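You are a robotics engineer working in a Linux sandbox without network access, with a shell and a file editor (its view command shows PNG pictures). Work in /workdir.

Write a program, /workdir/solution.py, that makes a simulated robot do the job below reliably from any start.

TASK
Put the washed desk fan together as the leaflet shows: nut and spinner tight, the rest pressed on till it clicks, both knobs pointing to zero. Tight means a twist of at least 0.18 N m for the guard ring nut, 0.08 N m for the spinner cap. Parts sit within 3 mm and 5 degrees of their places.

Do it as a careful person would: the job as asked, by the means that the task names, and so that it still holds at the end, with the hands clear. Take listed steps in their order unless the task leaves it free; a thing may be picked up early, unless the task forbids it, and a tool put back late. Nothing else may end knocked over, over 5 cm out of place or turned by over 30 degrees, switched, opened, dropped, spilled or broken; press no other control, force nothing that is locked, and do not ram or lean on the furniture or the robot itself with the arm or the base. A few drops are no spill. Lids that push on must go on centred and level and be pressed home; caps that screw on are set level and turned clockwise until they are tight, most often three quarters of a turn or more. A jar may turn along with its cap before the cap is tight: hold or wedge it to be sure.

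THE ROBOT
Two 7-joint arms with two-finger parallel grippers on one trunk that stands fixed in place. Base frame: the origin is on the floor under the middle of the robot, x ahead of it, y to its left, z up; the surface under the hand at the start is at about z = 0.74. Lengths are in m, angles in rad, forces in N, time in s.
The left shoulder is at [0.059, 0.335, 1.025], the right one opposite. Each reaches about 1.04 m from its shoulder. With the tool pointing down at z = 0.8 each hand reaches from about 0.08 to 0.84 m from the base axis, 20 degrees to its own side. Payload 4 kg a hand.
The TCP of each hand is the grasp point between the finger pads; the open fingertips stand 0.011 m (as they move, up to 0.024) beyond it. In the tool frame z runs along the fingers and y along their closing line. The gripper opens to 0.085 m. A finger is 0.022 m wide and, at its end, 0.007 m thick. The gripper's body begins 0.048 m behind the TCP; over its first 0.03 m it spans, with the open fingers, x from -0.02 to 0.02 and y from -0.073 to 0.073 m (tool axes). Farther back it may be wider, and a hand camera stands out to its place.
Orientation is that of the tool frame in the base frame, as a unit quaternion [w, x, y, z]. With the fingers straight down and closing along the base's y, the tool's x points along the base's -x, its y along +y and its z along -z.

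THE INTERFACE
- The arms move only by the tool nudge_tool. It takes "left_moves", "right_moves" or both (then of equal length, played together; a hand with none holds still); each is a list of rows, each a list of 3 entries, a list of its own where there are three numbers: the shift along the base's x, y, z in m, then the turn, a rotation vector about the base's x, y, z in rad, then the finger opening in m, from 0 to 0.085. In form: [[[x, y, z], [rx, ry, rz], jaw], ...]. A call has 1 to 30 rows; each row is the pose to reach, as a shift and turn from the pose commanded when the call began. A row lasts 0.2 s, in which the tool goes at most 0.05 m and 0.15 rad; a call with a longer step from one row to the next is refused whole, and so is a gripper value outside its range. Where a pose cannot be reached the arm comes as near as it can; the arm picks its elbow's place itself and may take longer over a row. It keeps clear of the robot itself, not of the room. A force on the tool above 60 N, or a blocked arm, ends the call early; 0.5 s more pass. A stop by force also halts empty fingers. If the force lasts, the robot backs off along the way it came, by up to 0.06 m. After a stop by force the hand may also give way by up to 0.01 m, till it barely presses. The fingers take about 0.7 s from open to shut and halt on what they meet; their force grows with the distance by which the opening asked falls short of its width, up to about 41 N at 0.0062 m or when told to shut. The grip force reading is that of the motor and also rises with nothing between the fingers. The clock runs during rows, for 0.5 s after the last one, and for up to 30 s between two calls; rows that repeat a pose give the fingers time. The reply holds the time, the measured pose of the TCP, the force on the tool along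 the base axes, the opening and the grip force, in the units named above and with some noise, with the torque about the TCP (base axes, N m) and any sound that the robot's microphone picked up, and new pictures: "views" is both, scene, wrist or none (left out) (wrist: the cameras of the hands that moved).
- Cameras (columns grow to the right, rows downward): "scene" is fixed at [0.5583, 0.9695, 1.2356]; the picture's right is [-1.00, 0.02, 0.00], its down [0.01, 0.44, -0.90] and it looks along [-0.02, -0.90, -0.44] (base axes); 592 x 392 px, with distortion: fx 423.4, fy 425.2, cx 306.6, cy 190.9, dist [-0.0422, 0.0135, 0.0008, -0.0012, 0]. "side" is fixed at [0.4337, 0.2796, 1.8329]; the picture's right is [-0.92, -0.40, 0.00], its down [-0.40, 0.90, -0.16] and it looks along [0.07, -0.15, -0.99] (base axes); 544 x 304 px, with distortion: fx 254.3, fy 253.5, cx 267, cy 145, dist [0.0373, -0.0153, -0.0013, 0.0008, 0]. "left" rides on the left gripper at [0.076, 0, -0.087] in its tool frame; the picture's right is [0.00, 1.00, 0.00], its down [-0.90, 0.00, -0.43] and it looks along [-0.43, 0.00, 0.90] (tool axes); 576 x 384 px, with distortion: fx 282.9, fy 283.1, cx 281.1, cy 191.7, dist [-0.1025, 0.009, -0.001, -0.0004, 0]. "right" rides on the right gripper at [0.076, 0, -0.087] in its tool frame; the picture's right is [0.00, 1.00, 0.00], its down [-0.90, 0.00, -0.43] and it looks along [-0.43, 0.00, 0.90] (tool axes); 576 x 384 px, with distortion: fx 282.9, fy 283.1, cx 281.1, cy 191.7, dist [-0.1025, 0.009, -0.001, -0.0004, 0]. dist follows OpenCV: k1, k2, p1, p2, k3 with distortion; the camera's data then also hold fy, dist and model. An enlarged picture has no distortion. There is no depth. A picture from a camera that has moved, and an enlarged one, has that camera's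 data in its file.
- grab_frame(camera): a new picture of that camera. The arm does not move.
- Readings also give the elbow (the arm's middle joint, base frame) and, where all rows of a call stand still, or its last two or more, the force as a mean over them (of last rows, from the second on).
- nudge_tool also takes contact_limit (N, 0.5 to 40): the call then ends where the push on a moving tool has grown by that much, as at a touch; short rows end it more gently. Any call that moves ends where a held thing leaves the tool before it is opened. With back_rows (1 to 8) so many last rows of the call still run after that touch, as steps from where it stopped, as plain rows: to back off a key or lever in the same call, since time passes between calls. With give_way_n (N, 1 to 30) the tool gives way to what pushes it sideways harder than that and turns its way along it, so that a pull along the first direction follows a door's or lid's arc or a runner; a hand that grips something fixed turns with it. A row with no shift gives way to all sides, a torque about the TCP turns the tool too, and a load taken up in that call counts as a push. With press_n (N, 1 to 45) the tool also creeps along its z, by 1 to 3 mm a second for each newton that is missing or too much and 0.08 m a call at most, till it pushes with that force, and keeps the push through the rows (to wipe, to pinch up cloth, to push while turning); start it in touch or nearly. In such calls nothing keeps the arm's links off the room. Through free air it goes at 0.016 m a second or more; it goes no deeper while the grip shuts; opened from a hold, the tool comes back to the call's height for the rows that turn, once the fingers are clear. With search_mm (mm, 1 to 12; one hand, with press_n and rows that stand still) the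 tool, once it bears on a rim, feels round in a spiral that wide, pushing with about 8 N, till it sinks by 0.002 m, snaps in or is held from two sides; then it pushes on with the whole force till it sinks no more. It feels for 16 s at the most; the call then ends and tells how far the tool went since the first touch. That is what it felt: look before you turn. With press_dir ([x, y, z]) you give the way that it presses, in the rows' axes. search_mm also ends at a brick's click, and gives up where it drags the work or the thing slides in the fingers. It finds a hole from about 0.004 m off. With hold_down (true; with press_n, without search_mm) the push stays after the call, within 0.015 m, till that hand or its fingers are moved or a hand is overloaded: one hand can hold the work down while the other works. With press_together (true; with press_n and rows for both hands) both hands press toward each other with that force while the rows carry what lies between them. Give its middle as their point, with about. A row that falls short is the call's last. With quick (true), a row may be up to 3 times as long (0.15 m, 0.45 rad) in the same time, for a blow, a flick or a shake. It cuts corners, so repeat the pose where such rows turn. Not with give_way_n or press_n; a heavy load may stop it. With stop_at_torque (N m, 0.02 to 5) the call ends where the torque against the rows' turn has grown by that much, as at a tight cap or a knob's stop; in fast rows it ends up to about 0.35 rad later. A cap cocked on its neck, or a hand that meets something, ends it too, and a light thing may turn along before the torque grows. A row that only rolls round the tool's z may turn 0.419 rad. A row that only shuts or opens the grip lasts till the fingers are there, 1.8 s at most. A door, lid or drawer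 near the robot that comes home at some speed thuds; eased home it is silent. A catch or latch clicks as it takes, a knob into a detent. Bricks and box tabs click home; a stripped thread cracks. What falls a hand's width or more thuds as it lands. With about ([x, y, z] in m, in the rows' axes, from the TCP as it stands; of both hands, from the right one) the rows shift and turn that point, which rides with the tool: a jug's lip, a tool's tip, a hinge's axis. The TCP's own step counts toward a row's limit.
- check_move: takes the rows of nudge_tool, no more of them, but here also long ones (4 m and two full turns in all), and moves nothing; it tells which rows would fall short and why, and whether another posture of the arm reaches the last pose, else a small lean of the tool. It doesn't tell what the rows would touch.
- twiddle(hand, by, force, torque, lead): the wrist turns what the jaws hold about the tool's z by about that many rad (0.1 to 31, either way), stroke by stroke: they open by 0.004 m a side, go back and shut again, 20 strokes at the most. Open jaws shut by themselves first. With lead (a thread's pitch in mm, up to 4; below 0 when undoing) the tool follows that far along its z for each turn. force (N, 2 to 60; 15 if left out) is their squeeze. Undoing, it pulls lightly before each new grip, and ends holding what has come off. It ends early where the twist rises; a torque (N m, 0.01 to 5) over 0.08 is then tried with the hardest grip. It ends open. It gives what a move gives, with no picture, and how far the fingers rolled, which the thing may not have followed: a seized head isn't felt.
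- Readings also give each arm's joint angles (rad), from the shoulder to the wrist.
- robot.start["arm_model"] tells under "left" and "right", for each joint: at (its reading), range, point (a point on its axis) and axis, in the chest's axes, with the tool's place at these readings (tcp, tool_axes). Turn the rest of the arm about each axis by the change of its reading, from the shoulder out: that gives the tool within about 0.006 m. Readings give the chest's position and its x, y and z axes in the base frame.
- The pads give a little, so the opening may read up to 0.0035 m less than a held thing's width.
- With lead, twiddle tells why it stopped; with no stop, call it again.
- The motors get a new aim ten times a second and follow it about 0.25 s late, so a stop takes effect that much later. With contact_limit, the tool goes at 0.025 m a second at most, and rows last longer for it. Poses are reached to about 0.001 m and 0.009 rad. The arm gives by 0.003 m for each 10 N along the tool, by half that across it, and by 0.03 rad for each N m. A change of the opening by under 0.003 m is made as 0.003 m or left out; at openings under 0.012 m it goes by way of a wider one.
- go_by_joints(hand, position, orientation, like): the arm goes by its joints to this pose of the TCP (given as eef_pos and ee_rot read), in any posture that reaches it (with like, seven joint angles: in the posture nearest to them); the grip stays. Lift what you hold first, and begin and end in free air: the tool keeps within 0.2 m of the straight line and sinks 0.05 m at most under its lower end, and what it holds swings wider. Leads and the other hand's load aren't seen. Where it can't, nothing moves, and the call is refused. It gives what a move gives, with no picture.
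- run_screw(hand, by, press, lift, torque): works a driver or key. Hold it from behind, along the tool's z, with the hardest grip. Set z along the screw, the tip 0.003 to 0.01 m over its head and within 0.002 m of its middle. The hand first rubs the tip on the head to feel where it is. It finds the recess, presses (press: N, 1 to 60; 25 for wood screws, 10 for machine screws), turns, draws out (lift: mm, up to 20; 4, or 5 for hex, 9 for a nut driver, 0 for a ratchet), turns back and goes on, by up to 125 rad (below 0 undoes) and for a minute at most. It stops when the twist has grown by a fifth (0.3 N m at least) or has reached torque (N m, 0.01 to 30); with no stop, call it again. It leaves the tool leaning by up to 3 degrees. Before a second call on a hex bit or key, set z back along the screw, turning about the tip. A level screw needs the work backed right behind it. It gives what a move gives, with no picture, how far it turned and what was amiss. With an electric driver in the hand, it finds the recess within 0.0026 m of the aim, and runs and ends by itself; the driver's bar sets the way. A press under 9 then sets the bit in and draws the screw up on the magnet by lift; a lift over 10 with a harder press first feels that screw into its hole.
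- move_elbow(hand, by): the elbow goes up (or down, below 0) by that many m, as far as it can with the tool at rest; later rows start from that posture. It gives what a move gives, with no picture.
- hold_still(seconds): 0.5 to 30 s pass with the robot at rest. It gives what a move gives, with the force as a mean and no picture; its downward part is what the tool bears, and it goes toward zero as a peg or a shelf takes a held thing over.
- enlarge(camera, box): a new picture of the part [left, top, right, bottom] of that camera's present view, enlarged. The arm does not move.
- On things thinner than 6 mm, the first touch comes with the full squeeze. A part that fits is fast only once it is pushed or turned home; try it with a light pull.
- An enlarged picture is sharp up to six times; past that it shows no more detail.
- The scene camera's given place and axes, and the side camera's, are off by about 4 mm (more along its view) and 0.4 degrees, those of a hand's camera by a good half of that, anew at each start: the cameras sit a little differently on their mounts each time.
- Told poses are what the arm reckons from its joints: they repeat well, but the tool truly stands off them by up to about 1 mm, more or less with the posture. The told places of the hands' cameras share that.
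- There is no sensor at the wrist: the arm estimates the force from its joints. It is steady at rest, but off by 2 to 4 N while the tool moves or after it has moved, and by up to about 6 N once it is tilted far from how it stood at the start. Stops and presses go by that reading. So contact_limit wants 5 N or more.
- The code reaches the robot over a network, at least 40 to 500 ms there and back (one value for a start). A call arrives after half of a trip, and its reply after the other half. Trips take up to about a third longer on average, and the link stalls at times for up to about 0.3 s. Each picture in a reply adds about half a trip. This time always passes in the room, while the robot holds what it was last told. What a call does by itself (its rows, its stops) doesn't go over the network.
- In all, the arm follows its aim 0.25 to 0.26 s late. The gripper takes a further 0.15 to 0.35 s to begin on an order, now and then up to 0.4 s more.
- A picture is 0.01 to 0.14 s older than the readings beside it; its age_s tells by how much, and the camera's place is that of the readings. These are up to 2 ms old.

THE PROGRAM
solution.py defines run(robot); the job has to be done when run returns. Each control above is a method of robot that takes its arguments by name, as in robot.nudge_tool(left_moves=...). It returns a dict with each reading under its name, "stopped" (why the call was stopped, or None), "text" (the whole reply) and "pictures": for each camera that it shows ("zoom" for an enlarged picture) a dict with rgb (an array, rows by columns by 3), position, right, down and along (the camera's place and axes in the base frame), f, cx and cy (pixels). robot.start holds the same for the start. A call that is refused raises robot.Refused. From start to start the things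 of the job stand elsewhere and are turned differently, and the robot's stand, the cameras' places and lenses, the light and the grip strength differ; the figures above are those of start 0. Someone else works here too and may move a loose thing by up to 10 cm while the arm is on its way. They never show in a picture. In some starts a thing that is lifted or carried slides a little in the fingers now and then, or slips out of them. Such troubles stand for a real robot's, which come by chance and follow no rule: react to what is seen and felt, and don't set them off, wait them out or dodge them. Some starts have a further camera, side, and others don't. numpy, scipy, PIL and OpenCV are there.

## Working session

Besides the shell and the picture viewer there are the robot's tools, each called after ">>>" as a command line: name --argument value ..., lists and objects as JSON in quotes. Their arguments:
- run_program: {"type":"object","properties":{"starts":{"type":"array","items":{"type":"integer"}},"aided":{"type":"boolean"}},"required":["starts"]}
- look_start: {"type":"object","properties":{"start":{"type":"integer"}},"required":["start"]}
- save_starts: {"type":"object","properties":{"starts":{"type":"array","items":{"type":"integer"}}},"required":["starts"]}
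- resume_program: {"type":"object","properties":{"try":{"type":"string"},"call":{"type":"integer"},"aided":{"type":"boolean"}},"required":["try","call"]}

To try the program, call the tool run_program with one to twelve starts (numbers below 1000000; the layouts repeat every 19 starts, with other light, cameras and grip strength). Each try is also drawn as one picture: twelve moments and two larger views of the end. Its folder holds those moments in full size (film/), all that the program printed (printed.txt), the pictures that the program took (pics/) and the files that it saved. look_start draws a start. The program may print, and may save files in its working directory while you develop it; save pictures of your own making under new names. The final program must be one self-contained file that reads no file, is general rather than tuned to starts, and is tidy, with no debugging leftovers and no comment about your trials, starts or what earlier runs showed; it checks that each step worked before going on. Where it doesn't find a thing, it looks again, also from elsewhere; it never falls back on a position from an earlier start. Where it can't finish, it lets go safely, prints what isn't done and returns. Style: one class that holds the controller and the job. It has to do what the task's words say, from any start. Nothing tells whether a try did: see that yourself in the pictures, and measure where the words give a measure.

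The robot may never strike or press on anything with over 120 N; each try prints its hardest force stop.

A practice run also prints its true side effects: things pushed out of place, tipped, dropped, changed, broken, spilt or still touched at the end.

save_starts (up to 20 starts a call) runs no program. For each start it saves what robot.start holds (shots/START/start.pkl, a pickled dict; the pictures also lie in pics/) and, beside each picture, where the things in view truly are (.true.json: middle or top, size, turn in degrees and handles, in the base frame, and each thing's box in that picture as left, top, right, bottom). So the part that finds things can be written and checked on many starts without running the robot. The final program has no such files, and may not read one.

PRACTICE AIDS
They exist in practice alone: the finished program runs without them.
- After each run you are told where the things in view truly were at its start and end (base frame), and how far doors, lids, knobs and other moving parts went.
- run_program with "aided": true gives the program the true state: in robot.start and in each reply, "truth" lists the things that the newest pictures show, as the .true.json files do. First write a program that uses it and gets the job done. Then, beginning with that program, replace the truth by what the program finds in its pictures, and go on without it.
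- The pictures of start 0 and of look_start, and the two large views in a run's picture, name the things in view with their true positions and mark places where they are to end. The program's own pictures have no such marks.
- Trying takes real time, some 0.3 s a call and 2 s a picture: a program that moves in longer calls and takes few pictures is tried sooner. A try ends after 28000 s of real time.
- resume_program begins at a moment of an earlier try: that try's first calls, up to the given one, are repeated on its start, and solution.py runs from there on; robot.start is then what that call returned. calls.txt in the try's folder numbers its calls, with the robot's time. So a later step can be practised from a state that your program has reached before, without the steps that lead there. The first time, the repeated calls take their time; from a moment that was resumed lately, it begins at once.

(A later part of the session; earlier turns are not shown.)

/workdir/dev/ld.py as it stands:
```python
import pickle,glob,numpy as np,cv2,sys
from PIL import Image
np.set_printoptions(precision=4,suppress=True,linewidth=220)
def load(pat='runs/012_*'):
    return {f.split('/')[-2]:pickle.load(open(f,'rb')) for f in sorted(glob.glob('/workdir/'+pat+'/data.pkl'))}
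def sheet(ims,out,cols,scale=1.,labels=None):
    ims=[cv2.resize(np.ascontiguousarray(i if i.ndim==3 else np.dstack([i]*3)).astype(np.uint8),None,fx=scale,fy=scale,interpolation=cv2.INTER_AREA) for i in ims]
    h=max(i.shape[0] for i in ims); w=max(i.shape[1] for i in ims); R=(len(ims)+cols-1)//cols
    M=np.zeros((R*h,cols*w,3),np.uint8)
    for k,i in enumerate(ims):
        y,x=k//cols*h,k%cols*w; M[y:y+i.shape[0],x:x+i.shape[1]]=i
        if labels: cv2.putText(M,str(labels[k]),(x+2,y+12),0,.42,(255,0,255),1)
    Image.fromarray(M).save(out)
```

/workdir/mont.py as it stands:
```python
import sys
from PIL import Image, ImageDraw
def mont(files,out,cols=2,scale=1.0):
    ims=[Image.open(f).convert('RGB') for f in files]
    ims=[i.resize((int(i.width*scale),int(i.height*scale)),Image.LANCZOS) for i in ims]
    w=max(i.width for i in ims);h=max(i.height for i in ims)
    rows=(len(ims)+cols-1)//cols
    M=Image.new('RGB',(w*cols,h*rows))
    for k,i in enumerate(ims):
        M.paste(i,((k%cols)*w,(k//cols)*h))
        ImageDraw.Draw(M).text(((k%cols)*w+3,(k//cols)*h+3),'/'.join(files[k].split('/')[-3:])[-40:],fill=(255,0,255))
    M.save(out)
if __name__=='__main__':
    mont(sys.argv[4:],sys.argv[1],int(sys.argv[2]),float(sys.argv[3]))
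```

View /workdir/runs/009_start8/film.png

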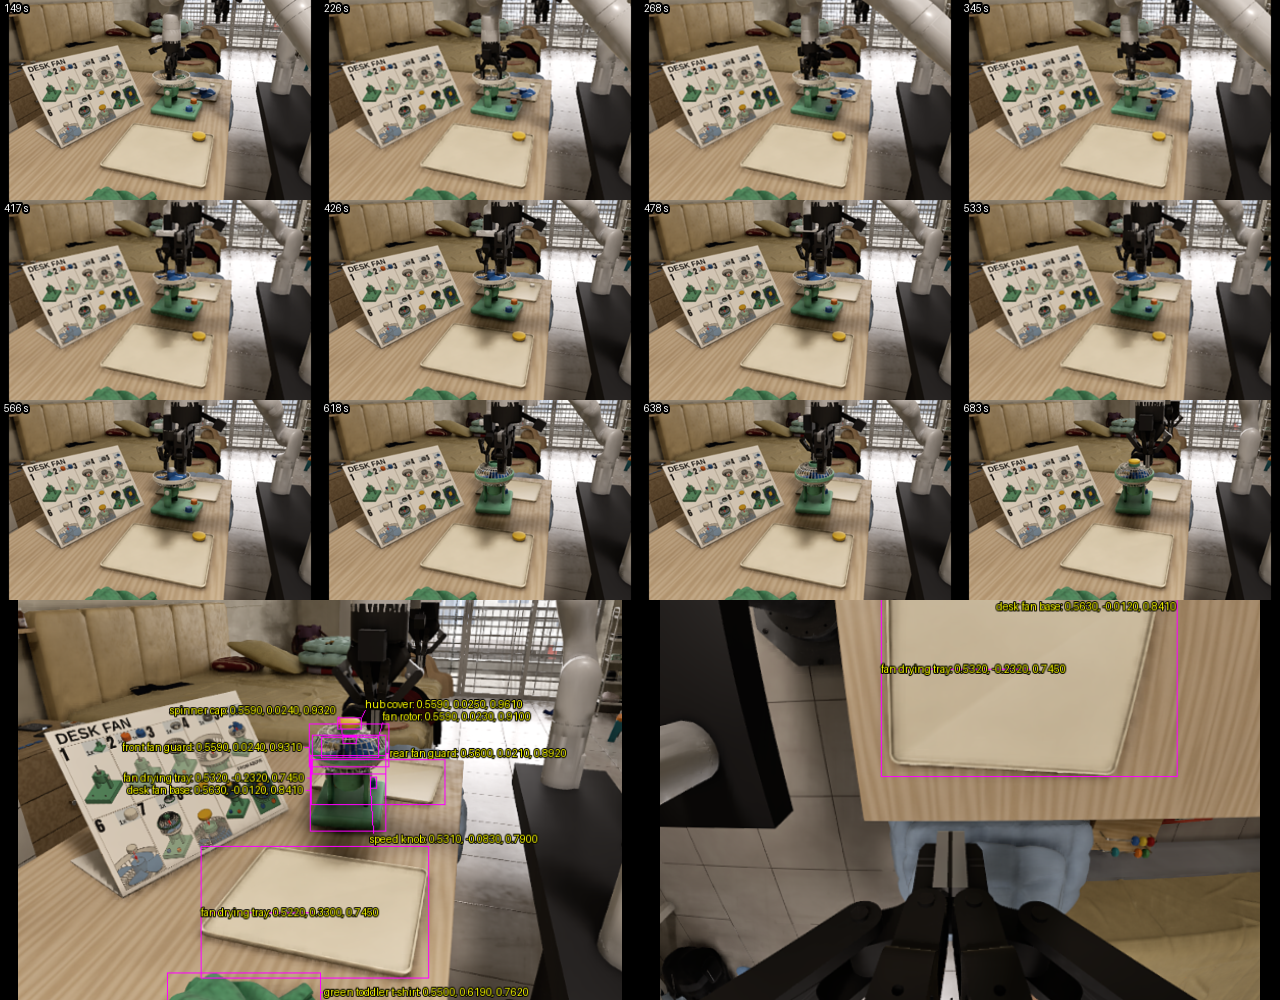

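```bash
cd /workdir && grep -n -E "TRUE|twiddle|\*\*\*" runs/009_start8/printed.txt | cut -c1-210 | head -40; python3 mont.py /tmp/m.png 2 1.3 runs/009_start8/film/{07,08,09,11}*.png
```

```text
1:   TRUE fan rotor {'centre': [0.57, 0.03, 0.906], 'yaw': -157.0, 'tilt': 0, 'foot_top_z': [0.892, 0.92]}
12:   TRUE fan rotor {'centre': [0.569, 0.029, 0.906], 'yaw': -158.0, 'tilt': 0, 'foot_top_z': [0.892, 0.92]}
28:   TRUE spinner cap {'centre': [0.57, 0.03, 0.931], 'yaw': -94.0, 'tilt': 0, 'foot_top_z': [0.923, 0.939]}
29:twiddle t 500.6 p [0.5701 0.0298 0.9502] F [0.5, -0.5, 0.8] T [0.4, 0.05, -0.07] gap 0.0417 g 0.1 q7 -1.817 stop None ['fingers rolled: 6.004', 'strokes: 3']
30:   TRUE spinner cap {'centre': [0.57, 0.03, 0.93], 'yaw': -79.0, 'tilt': 0, 'foot_top_z': [0.922, 0.938]}
31:   TRUE desk fan base {'centre': [0.54, 0.033, 0.835], 'yaw': -97.0, 'tilt': 0, 'foot_top_z': [0.74, 0.93]}
32:   TRUE fan rotor {'centre': [0.57, 0.03, 0.906], 'yaw': -158.0, 'tilt': 0, 'foot_top_z': [0.892, 0.92]}
33:twiddle t 533.0 p [0.5702 0.0294 0.9494] F [2.4, -0.7, 0.9] T [-0.01, 0.29, 0.21] gap 0.0417 g 0.1 q7 -1.538 stop None ['fingers rolled: 6.004', 'strokes: 3']
34:   TRUE spinner cap {'centre': [0.57, 0.03, 0.929], 'yaw': -63.0, 'tilt': 0, 'foot_top_z': [0.921, 0.937]}
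35:   TRUE desk fan base {'centre': [0.54, 0.033, 0.835], 'yaw': -97.0, 'tilt': 0, 'foot_top_z': [0.74, 0.93]}
36:   TRUE fan rotor {'centre': [0.57, 0.03, 0.906], 'yaw': -158.0, 'tilt': 0, 'foot_top_z': [0.892, 0.92]}
37:twiddle t 565.6 p [0.57   0.0295 0.949 ] F [2.9, 0.0, 0.4] T [0.05, 0.5, 0.09] gap 0.0417 g 0.1 q7 -1.276 stop None ['fingers rolled: 6.004', 'strokes: 3']
38:   TRUE spinner cap {'centre': [0.57, 0.03, 0.928], 'yaw': -48.0, 'tilt': 0, 'foot_top_z': [0.92, 0.936]}
39:   TRUE desk fan base {'centre': [0.541, 0.033, 0.835], 'yaw': -97.0, 'tilt': 0, 'foot_top_z': [0.74, 0.93]}
40:   TRUE fan rotor {'centre': [0.57, 0.03, 0.906], 'yaw': -158.0, 'tilt': 0, 'foot_top_z': [0.892, 0.92]}
41:twiddle t 580.2 p [0.5698 0.0295 0.9492] F [0.1, -0.2, -0.7] T [-0.07, 0.08, -0.06] gap 0.0417 g 0.0 q7 -1.018 stop the twist at the wrist rose to the torque asked for ['fingers rolled: 0.541', 'strokes: 2',
42:   TRUE spinner cap {'centre': [0.57, 0.03, 0.928], 'yaw': -92.0, 'tilt': 0, 'foot_top_z': [0.92, 0.936]}
43:   TRUE desk fan base {'centre': [0.541, 0.033, 0.835], 'yaw': -97.0, 'tilt': 0, 'foot_top_z': [0.74, 0.93]}
44:   TRUE fan rotor {'centre': [0.57, 0.03, 0.906], 'yaw': -158.0, 'tilt': 0, 'foot_top_z': [0.892, 0.92]}
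48:   TRUE front fan guard {'centre': [0.59, -0.266, 0.96], 'yaw': -93.0, 'tilt': 0, 'foot_top_z': [0.932, 0.988]}
57:   *** heard: snap
64:   TRUE front fan guard {'centre': [0.56, 0.022, 0.931], 'yaw': -93.0, 'tilt': 4, 'foot_top_z': [0.898, 0.964]}
67:   TRUE front fan guard {'centre': [0.559, 0.023, 0.931], 'yaw': -93.0, 'tilt': 4, 'foot_top_z': [0.897, 0.965]}
79:   TRUE front fan guard {'centre': [0.559, 0.024, 0.931], 'yaw': -93.0, 'tilt': 4, 'foot_top_z': [0.897, 0.965]}
93:   TRUE hub cover {'centre': [0.561, 0.018, 0.968], 'yaw': 87.0, 'tilt': 4, 'foot_top_z': [0.957, 0.979]}
98:   *** heard: snap
101:   TRUE hub cover {'centre': [0.559, 0.025, 0.961], 'yaw': 89.0, 'tilt': 4, 'foot_top_z': [0.95, 0.971]}
102:   TRUE front fan guard {'centre': [0.559, 0.024, 0.931], 'yaw': -93.0, 'tilt': 4, 'foot_top_z': [0.897, 0.965]}
```

View /tmp/m.png

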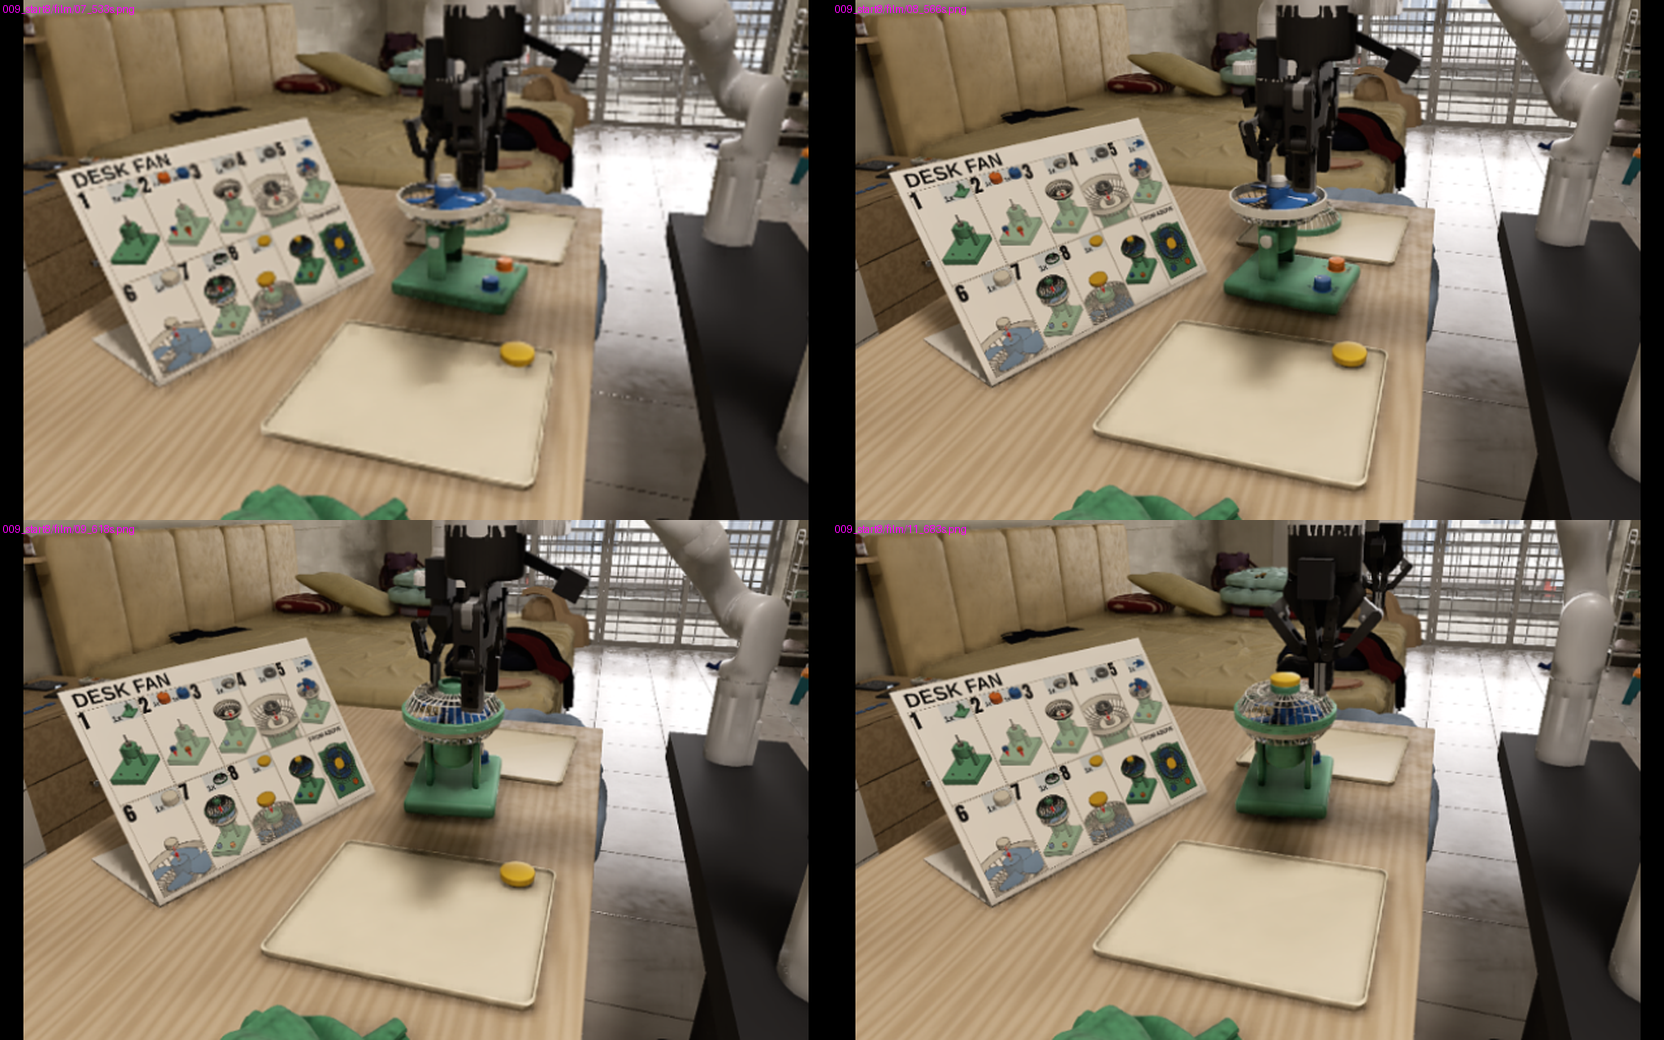

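```bash
cd /workdir && ls runs/009_start8/pics/*.png | xargs -n1 basename | tr '\n' ' '; echo; sed -n 41,56p runs/009_start8/printed.txt | cut -c1-200; sed -n 222,250p runs/009_start8/calls.txt | tr '\n' ';'
```

```text
210_scene.png 211_side.png 212_scene.png 226_side.png 227_scene.png 236_zoom.png 238_zoom.png 252_side.png 253_scene.png 255_side.png 256_scene.png 259_side.png 260_scene.png 263_side.png 264_scene.png 266_side.png 267_scene.png 268_zoom.png 278_right.png 279_side.png 280_scene.png 283_right.png 286_zoom.png 299_side.png 300_scene.png 303_side.png 304_scene.png 305_zoom.png 316_side.png 317_scene.png 327_zoom.png 330_zoom.png 341_side.png 342_scene.png 350_side.png 351_scene.png 353_zoom.png 
twiddle t 580.2 p [0.5698 0.0295 0.9492] F [0.1, -0.2, -0.7] T [-0.07, 0.08, -0.06] gap 0.0417 g 0.0 q7 -1.018 stop the twist at the wrist rose to the torque asked for ['fingers rolled: 0.541', 'strok
   TRUE spinner cap {'centre': [0.57, 0.03, 0.928], 'yaw': -92.0, 'tilt': 0, 'foot_top_z': [0.92, 0.936]}
   TRUE desk fan base {'centre': [0.541, 0.033, 0.835], 'yaw': -97.0, 'tilt': 0, 'foot_top_z': [0.74, 0.93]}
   TRUE fan rotor {'centre': [0.57, 0.03, 0.906], 'yaw': -158.0, 'tilt': 0, 'foot_top_z': [0.892, 0.92]}
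spin_side {'position': array([0.3353, 0.9176, 1.2077]), 'right': array([-0.96  , -0.2801,  0.    ]), 'down': array([-0.1132,  0.3882, -0.9146]), 'along': array([ 0.2562, -0.878 , -0.4043]), 'f': 2713.
gripped t 593.0 p [ 0.5904 -0.2682  0.8114] F [3.6, -0.3, 1.8] T [0.16, 0.53, 0.19] gap 0.0479 g 37.7 q7 1.246 stop None []
lifted t 595.6 p [ 0.5905 -0.2671  1.0002] F [0.6, -0.8, -1.8] T [0.0, 0.04, 0.22] gap 0.0479 g 37.4 q7 1.309 stop None []
   TRUE front fan guard {'centre': [0.59, -0.266, 0.96], 'yaw': -93.0, 'tilt': 0, 'foot_top_z': [0.932, 0.988]}
bottom at rim top 0.974138695308908
front_side {'position': array([0.3353, 0.9176, 1.2077]), 'right': array([-0.96  , -0.2801,  0.    ]), 'down': array([-0.1132,  0.3882, -0.9146]), 'along': array([ 0.2562, -0.878 , -0.4043]), 'f': 2713
 probe t 602.5 p [0.5601 0.0172 0.9759] F [0.7, 1.7, -1.6] T [-0.04, 0.26, -0.01] gap 0.0479 g 37.3 q7 0.836 stop None []
 probe t 603.9 p [0.5606 0.0172 0.9751] F [0.9, 1.3, 1.4] T [-0.15, -0.04, -0.01] gap 0.0479 g 38.0 q7 0.833 stop None []
 probe t 605.3 p [0.5608 0.0182 0.9749] F [0.7, 2.4, 3.2] T [-0.16, -0.06, 0.01] gap 0.0479 g 38.0 q7 0.833 stop None []
 probe t 606.7 p [0.5606 0.0182 0.9749] F [0.0, 1.8, 5.7] T [-0.16, -0.04, 0.0] gap 0.0479 g 37.8 q7 0.833 stop None []
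 probe t 608.1 p [0.5605 0.0183 0.9748] F [-0.5, 1.4, 8.4] T [-0.19, 0.0, -0.01] gap 0.0479 g 37.9 q7 0.833 stop None []
 probe t 609.5 p [0.5599 0.0193 0.9742] F [-1.0, 1.9, 10.9] T [-0.02, 0.05, -0.11] gap 0.0479 g 37.9 q7 0.831 stop None []
222 565.6 s twiddle;223 565.7 s grab_frame;224 565.9 s grab_frame;225 580.2 s twiddle;226 580.3 s grab_frame;227 580.4 s grab_frame;228 580.6 s enlarge;229 584.3 s nudge_tool;230 585.1 s nudge_tool;231 587.1 s nudge_tool;232 588.5 s nudge_tool;233 589.3 s nudge_tool;234 591.1 s nudge_tool;235 593.0 s nudge_tool;236 594.0 s nudge_tool;237 595.6 s nudge_tool;238 595.7 s grab_frame;239 595.9 s grab_frame;240 596.0 s grab_frame;241 596.9 s nudge_tool;242 598.9 s nudge_tool;243 599.0 s grab_frame;244 600.1 s nudge_tool;245 600.9 s nudge_tool;246 601.0 s enlarge;247 602.5 s nudge_tool;248 603.9 s nudge_tool;249 605.3 s nudge_tool;250 606.7 s nudge_tool;
```

```bash
cd /workdir && P=runs/009_start8/pics; python3 - <<E
from PIL import Image
a=[Image.open('$P/%s.png'%n) for n in ('267_scene','280_scene','300_scene')]
b=[Image.open('$P/%s.png'%n) for n in ('266_side','279_side','299_side')]
M=Image.new('RGB',(1500,900))
for k,i in enumerate(a): M.paste(i.crop((200,20,450,270)).resize((500,500),Image.LANCZOS),(500*k,0))
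for k,i in enumerate(b): w,h=i.size; M.paste(i.resize((500,int(500*h/w))),(500*k,510))
M.save('/tmp/m.png')
E
```

```text
(no output)
```

View /tmp/m.png

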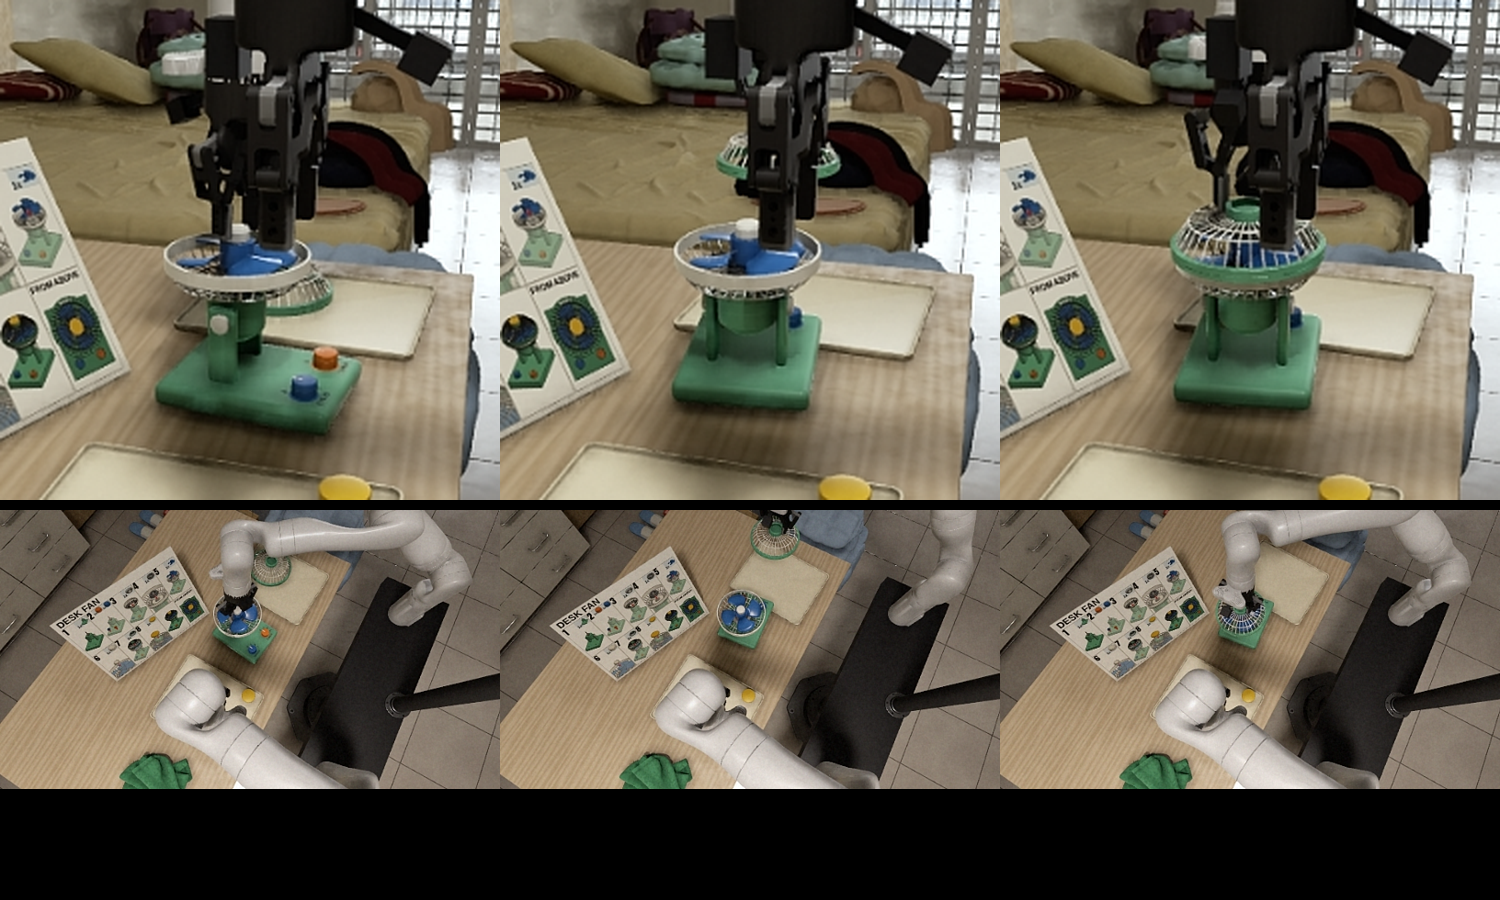

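```bash
cd /workdir && for r in 010 011; do sed -n '/^def run/,$p' runs/${r}_start8/solution.py | cut -c1-220; grep -v "^ *TRUE fan rotor" runs/${r}_start8/printed.txt | sed -e "s/'foot_top_z.*//" -e "s/'centre': //" -e 's/ p \[[^]]*\]//' | cut -c1-170 | head -34; done
```

```text
def run(robot):
    x=Y(robot); h='left'; n='guard ring nut'
    def rel():
        x.grab('side'); return 'part',x.T[n]['yaw'],x.T[n]['foot_top_z'],'base',x.T['desk fan base']['yaw'],'rear',x.T['rear fan guard']['yaw']
    print(rel()); print(x.last['text'][-400:])
    x.move(h,None,x.yaw[h]+2.0); x.brief(h)
    x.grip(h,0); x.brief(h)
    for tq in (.05,.05,.1,.1,.15,.2,.25,.3,.4,.5,.7,1.0):
        rows=[[[0,0,0],[0,0,-.06*(k+1)],0] for k in range(30)]
        y0=x.R(h)
        r=x.rows(h,rows,press_n=15,stop_at_torque=tq); print('tq',tq,'turned',Rot.from_matrix(x.R(h)@y0.T).as_rotvec()[2].round(3),r['stopped'] and r['stopped'][:90],r[h+'_wrist_torque'],r[h+'_force'],r[h+'_finger_gap'],
        x.grip(h,.06); x.rows(h,[[[0,0,0],[0,0,0],.06]]*2)
        a=-Rot.from_matrix(x.R(h)@y0.T).as_rotvec()[2]; m=int(abs(a)/.4)+1
        x.rows(h,[[[0,0,0],[0,0,a*(k+1)/m],.06] for k in range(m)]); print('    open',x.last[h+'_wrist_torque'],x.p(h),rel())
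        x.grip(h,0)
('part', -56.0, [0.874, 0.888], 'base', -93.0, 'rear', 92.0)
t_ee_rot: [-0.003, 0.15, 0.989, 0.0]
right_force: [-0.4, -1.0, 0.9]
right_mean force: [-0.41, -1.0, 0.94]
right_wrist_torque: [0.3, 0.01, 0.0]
right_finger_gap: 0.0852
right_grasp_force: 0.1
right_joint angles: [-0.6, 0.124, -0.775, 1.592, 0.084, 1.466, 2.662]
right_elbow: [0.095, -0.363, 1.443]
chest position: [-0.0001, -0.0, 1.0249]
chest axes: [[1.0, 0.0, 0.0], [0.0, 1.0, 0.0], [0.0, 0.0, 1.0]]
 t 350.0 F [0.2, 0.2, 0.0] T [0.01, -0.06, -0.06] gap 0.0668 g 0.0 q7 0.194 stop None []
 t 351.9 F [0.3, 0.4, 0.3] T [0.02, -0.05, -0.05] gap 0.0452 g 38.0 q7 0.195 stop None []
tq 0.05 turned -0.048 stopped in row 3 (left hand): the torque grew by the amount asked; the commanded pose is n [-0.01, -0.23, 0.02] [-0.6, 0.8, 0.6] 0.0449 ('part', -59
    open [-0.17, -0.23, 0.06] [0.5716 0.0277 0.8987] ('part', -59.0, [0.874, 0.888], 'base', -93.0, 'rear', 92.0)
tq 0.05 turned -0.017 stopped in row 2 (left hand): the torque grew by the amount asked; the commanded pose is n [-0.11, -0.11, 0.05] [0.8, 1.6, 1.3] 0.0444 ('part', -60.
    open [-0.12, -0.1, 0.14] [0.5716 0.0276 0.8991] ('part', -60.0, [0.873, 0.887], 'base', -93.0, 'rear', 92.0)
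tq 0.1 turned -0.996 stopped in row 18 (left hand): the torque grew by the amount asked; the commanded pose is  [0.1, -0.17, 0.09] [0.7, 1.2, 1.5] 0.0444 ('part', -117.0,
    open [0.0, -0.11, -0.12] [0.5715 0.0277 0.8988] ('part', -117.0, [0.873, 0.887], 'base', -93.0, 'rear', 92.0)
tq 0.1 turned -0.183 stopped in row 5 (left hand): the torque grew by the amount asked; the commanded pose is n [0.05, 0.14, 0.05] [0.7, 1.3, 1.1] 0.0449 ('part', -128.0,
    open [0.12, -0.1, 0.15] [0.5721 0.0281 0.8984] ('part', -128.0, [0.873, 0.887], 'base', -93.0, 'rear', 92.0)
tq 0.15 turned -1.794 None [0.08, 0.16, 0.05] [-5.8, 3.0, 16.9] 0.0456 ('part', 130.0, [0.873, 0.887], 'base', -93.0, 'rear', 92.0)
    open [-0.01, -0.11, 0.07] [0.5738 0.027  0.8928] ('part', 130.0, [0.873, 0.887], 'base', -93.0, 'rear', 179.0)
tq 0.2 turned -0.33 stopped in row 7 (left hand): the torque grew by the amount asked; the commanded pose is n [0.44, -0.68, -0.04] [-2.1, 0.5, 1.0] 0.0456 ('part', 111.0
    open [-0.13, -0.02, -0.05] [0.5731 0.0254 0.8955] ('part', 111.0, [0.873, 0.887], 'base', -93.0, 'rear', 179.0)
tq 0.25 turned -0.082 stopped in row 3 (left hand): the torque grew by the amount asked; the commanded pose is n [-0.07, 0.25, -0.38] [2.0, 2.1, 2.0] 0.0456 ('part', 108.
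    open [0.13, -0.23, 0.07] [0.5732 0.0259 0.8948] ('part', 108.0, [0.873, 0.887], 'base', -93.0, 'rear', 179.0)
tq 0.3 turned -0.099 stopped in row 3 (left hand): the torque grew by the amount asked; the commanded pose is n [0.03, -0.23, -0.32] [1.1, 1.7, 1.0] 0.0461 ('part', 103.0
    open [0.1, -0.02, 0.05] [0.5736 0.0258 0.8951] ('part', 103.0, [0.873, 0.887], 'base', -93.0, 'rear', 179.0)
tq 0.4 turned -0.116 stopped in row 3 (left hand): the torque grew by the amount asked; the commanded pose is n [0.25, -0.71, -0.1] [-0.9, 0.5, 1.5] 0.0461 ('part', 96.0,
    open [-0.03, -0.07, 0.16] [0.5738 0.0256 0.896 ] ('part', 96.0, [0.873, 0.887], 'base', -92.0, 'rear', 179.0)
tq 0.5 turned -0.032 stopped in row 3 (left hand): the torque grew by the amount asked; the commanded pose is n [-0.23, 0.24, -0.05] [-0.2, 1.4, 0.7] 0.0452 ('part', 92.0
    open [-0.09, -0.14, 0.02] [0.5734 0.0252 0.8959] ('part', 93.0, [0.873, 0.887], 'base', -92.0, 'rear', 179.0)
tq 0.7 turned -0.059 stopped in row 3 (left hand): the torque grew by the amount asked; the commanded pose is n [-0.16, -0.43, 0.12] [0.8, 0.8, 0.6] 0.0449 ('part', 89.0,
def run(robot):
    x=Y(robot); h='right'; n='spinner cap'
    def rel():
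        x.grab('scene'); return 'part',x.T[n]['yaw'],x.T[n]['foot_top_z'],'base',x.T['desk fan base']['yaw'],'rotor',x.T['fan rotor']['yaw']
    print(rel())
    r=x.note(robot.twiddle(hand=h,by=-1.5,force=40,lead=-1.0)); x.brief(h,'undo'); print(rel())
    for tq in (.04,.06,.08,.1,.12,.14,.17,.2,.25,.3,.35,.45):
        r=x.note(robot.twiddle(hand=h,by=1.6,force=15,torque=tq,lead=1.0)); print('tq',tq,r['fingers rolled'],r['stopped'],rel())
    x.jaw[h]=.042
    x.grip(h,0)
    for k in range(8):
        r=x.rows(h,[[[0,0,0],[0,0,-.05*(k+1)],0] for k in range(5)],press_n=12); print(r[h+'_wrist_torque'],x.p(h),r[h+'_joint angles'][6],rel())
('part', -92.0, [0.92, 0.936], 'base', -97.0, 'rotor', -158.0)
undo t 597.1 F [0.9, 0.6, -0.4] T [-0.08, 0.08, 0.13] gap 0.0405 g 0.2 q7 0.335 stop None ['fingers rolled: -1.501', 'strokes: 3']
('part', -7.0, [0.921, 0.937], 'base', -97.0, 'rotor', -158.0)
tq 0.04 1.1 the twist at the wrist rose to the torque asked for ('part', -78.0, [0.92, 0.936], 'base', -97.0, 'rotor', -158.0)
tq 0.06 0.0 the twist at the wrist rose to the torque asked for ('part', -80.0, [0.92, 0.936], 'base', -97.0, 'rotor', -158.0)
tq 0.08 0.035 the twist at the wrist rose to the torque asked for ('part', -84.0, [0.92, 0.936], 'base', -97.0, 'rotor', -158.0)
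tq 0.1 0.017 the twist at the wrist rose to the torque asked for ('part', -87.0, [0.92, 0.936], 'base', -97.0, 'rotor', -158.0)
tq 0.12 0.035 the twist at the wrist rose to the torque asked for ('part', -90.0, [0.92, 0.936], 'base', -97.0, 'rotor', -158.0)
tq 0.14 0.035 the twist at the wrist rose to the torque asked for ('part', -92.0, [0.92, 0.936], 'base', -97.0, 'rotor', -158.0)
tq 0.17 0.035 the twist at the wrist rose to the torque asked for ('part', -96.0, [0.92, 0.936], 'base', -100.0, 'rotor', -161.0)
tq 0.2 0.035 the twist at the wrist rose to the torque asked for ('part', -101.0, [0.92, 0.936], 'base', -106.0, 'rotor', -166.0)
tq 0.25 0.035 the twist at the wrist rose to the torque asked for ('part', -107.0, [0.92, 0.936], 'base', -114.0, 'rotor', -174.0)
tq 0.3 0.035 the twist at the wrist rose to the torque asked for ('part', -115.0, [0.92, 0.936], 'base', -123.0, 'rotor', 177.0)
tq 0.35 0.14 the twist at the wrist rose to the torque asked for ('part', -126.0, [0.92, 0.936], 'base', -132.0, 'rotor', 168.0)
tq 0.45 1.379 the twist at the wrist rose to the torque asked for ('part', -173.0, [0.92, 0.936], 'base', -178.0, 'rotor', 123.0)
[0.01, 0.18, 0.38] [0.5679 0.0321 0.9491] -2.655 ('part', -175.0, [0.92, 0.936], 'base', -178.0, 'rotor', 123.0)
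[-0.24, 0.23, 0.32] [0.5687 0.0326 0.9477] -2.901 ('part', -175.0, [0.92, 0.936], 'base', -178.0, 'rotor', 123.0)
[0.13, 0.37, 0.65] [0.569  0.0325 0.9464] -3.067 ('part', -175.0, [0.92, 0.936], 'base', -178.0, 'rotor', 123.0)
[0.08, 0.27, 0.46] [0.5684 0.0319 0.9453] -3.068 ('part', -175.0, [0.92, 0.936], 'base', -178.0, 'rotor', 123.0)
[-0.08, 0.32, 0.31] [0.5682 0.0319 0.9452] -3.067 ('part', -175.0, [0.92, 0.936], 'base', -178.0, 'rotor', 123.0)
[-0.25, 0.27, 0.26] [0.5681 0.032  0.9452] -3.058 ('part', -175.0, [0.92, 0.936], 'base', -178.0, 'rotor', 123.0)
[-0.19, 0.26, 0.25] [0.5681 0.032  0.9452] -3.058 ('part', -175.0, [0.92, 0.936], 'base', -178.0, 'rotor', 123.0)
[-0.33, 0.19, 0.19] [0.568  0.032  0.9452] -3.06 ('part', -175.0, [0.92, 0.936], 'base', -178.0, 'rotor', 123.0)
```

```bash
cd /workdir && python3 - <<E
import sys; sys.path[:0]=['dev']
from ld import *
D=load(); ims=[]
for k,(rec,T) in list(D.items())[:4]:
    for tag,h,pic,p,R in rec:
        if tag in('low speed knob','high timer knob'): ims.append(pic['rgb'])
for n in ('007_start8/nut_hover','007_start8/nut_near','008_start8/nut_top','008_start8/rotor_held'): ims.append(np.array(Image.open('runs/%s.png'%n).convert('RGB')))
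sheet(ims,'/tmp/m.png',4,.62)
E
```

```text
(no output)
```

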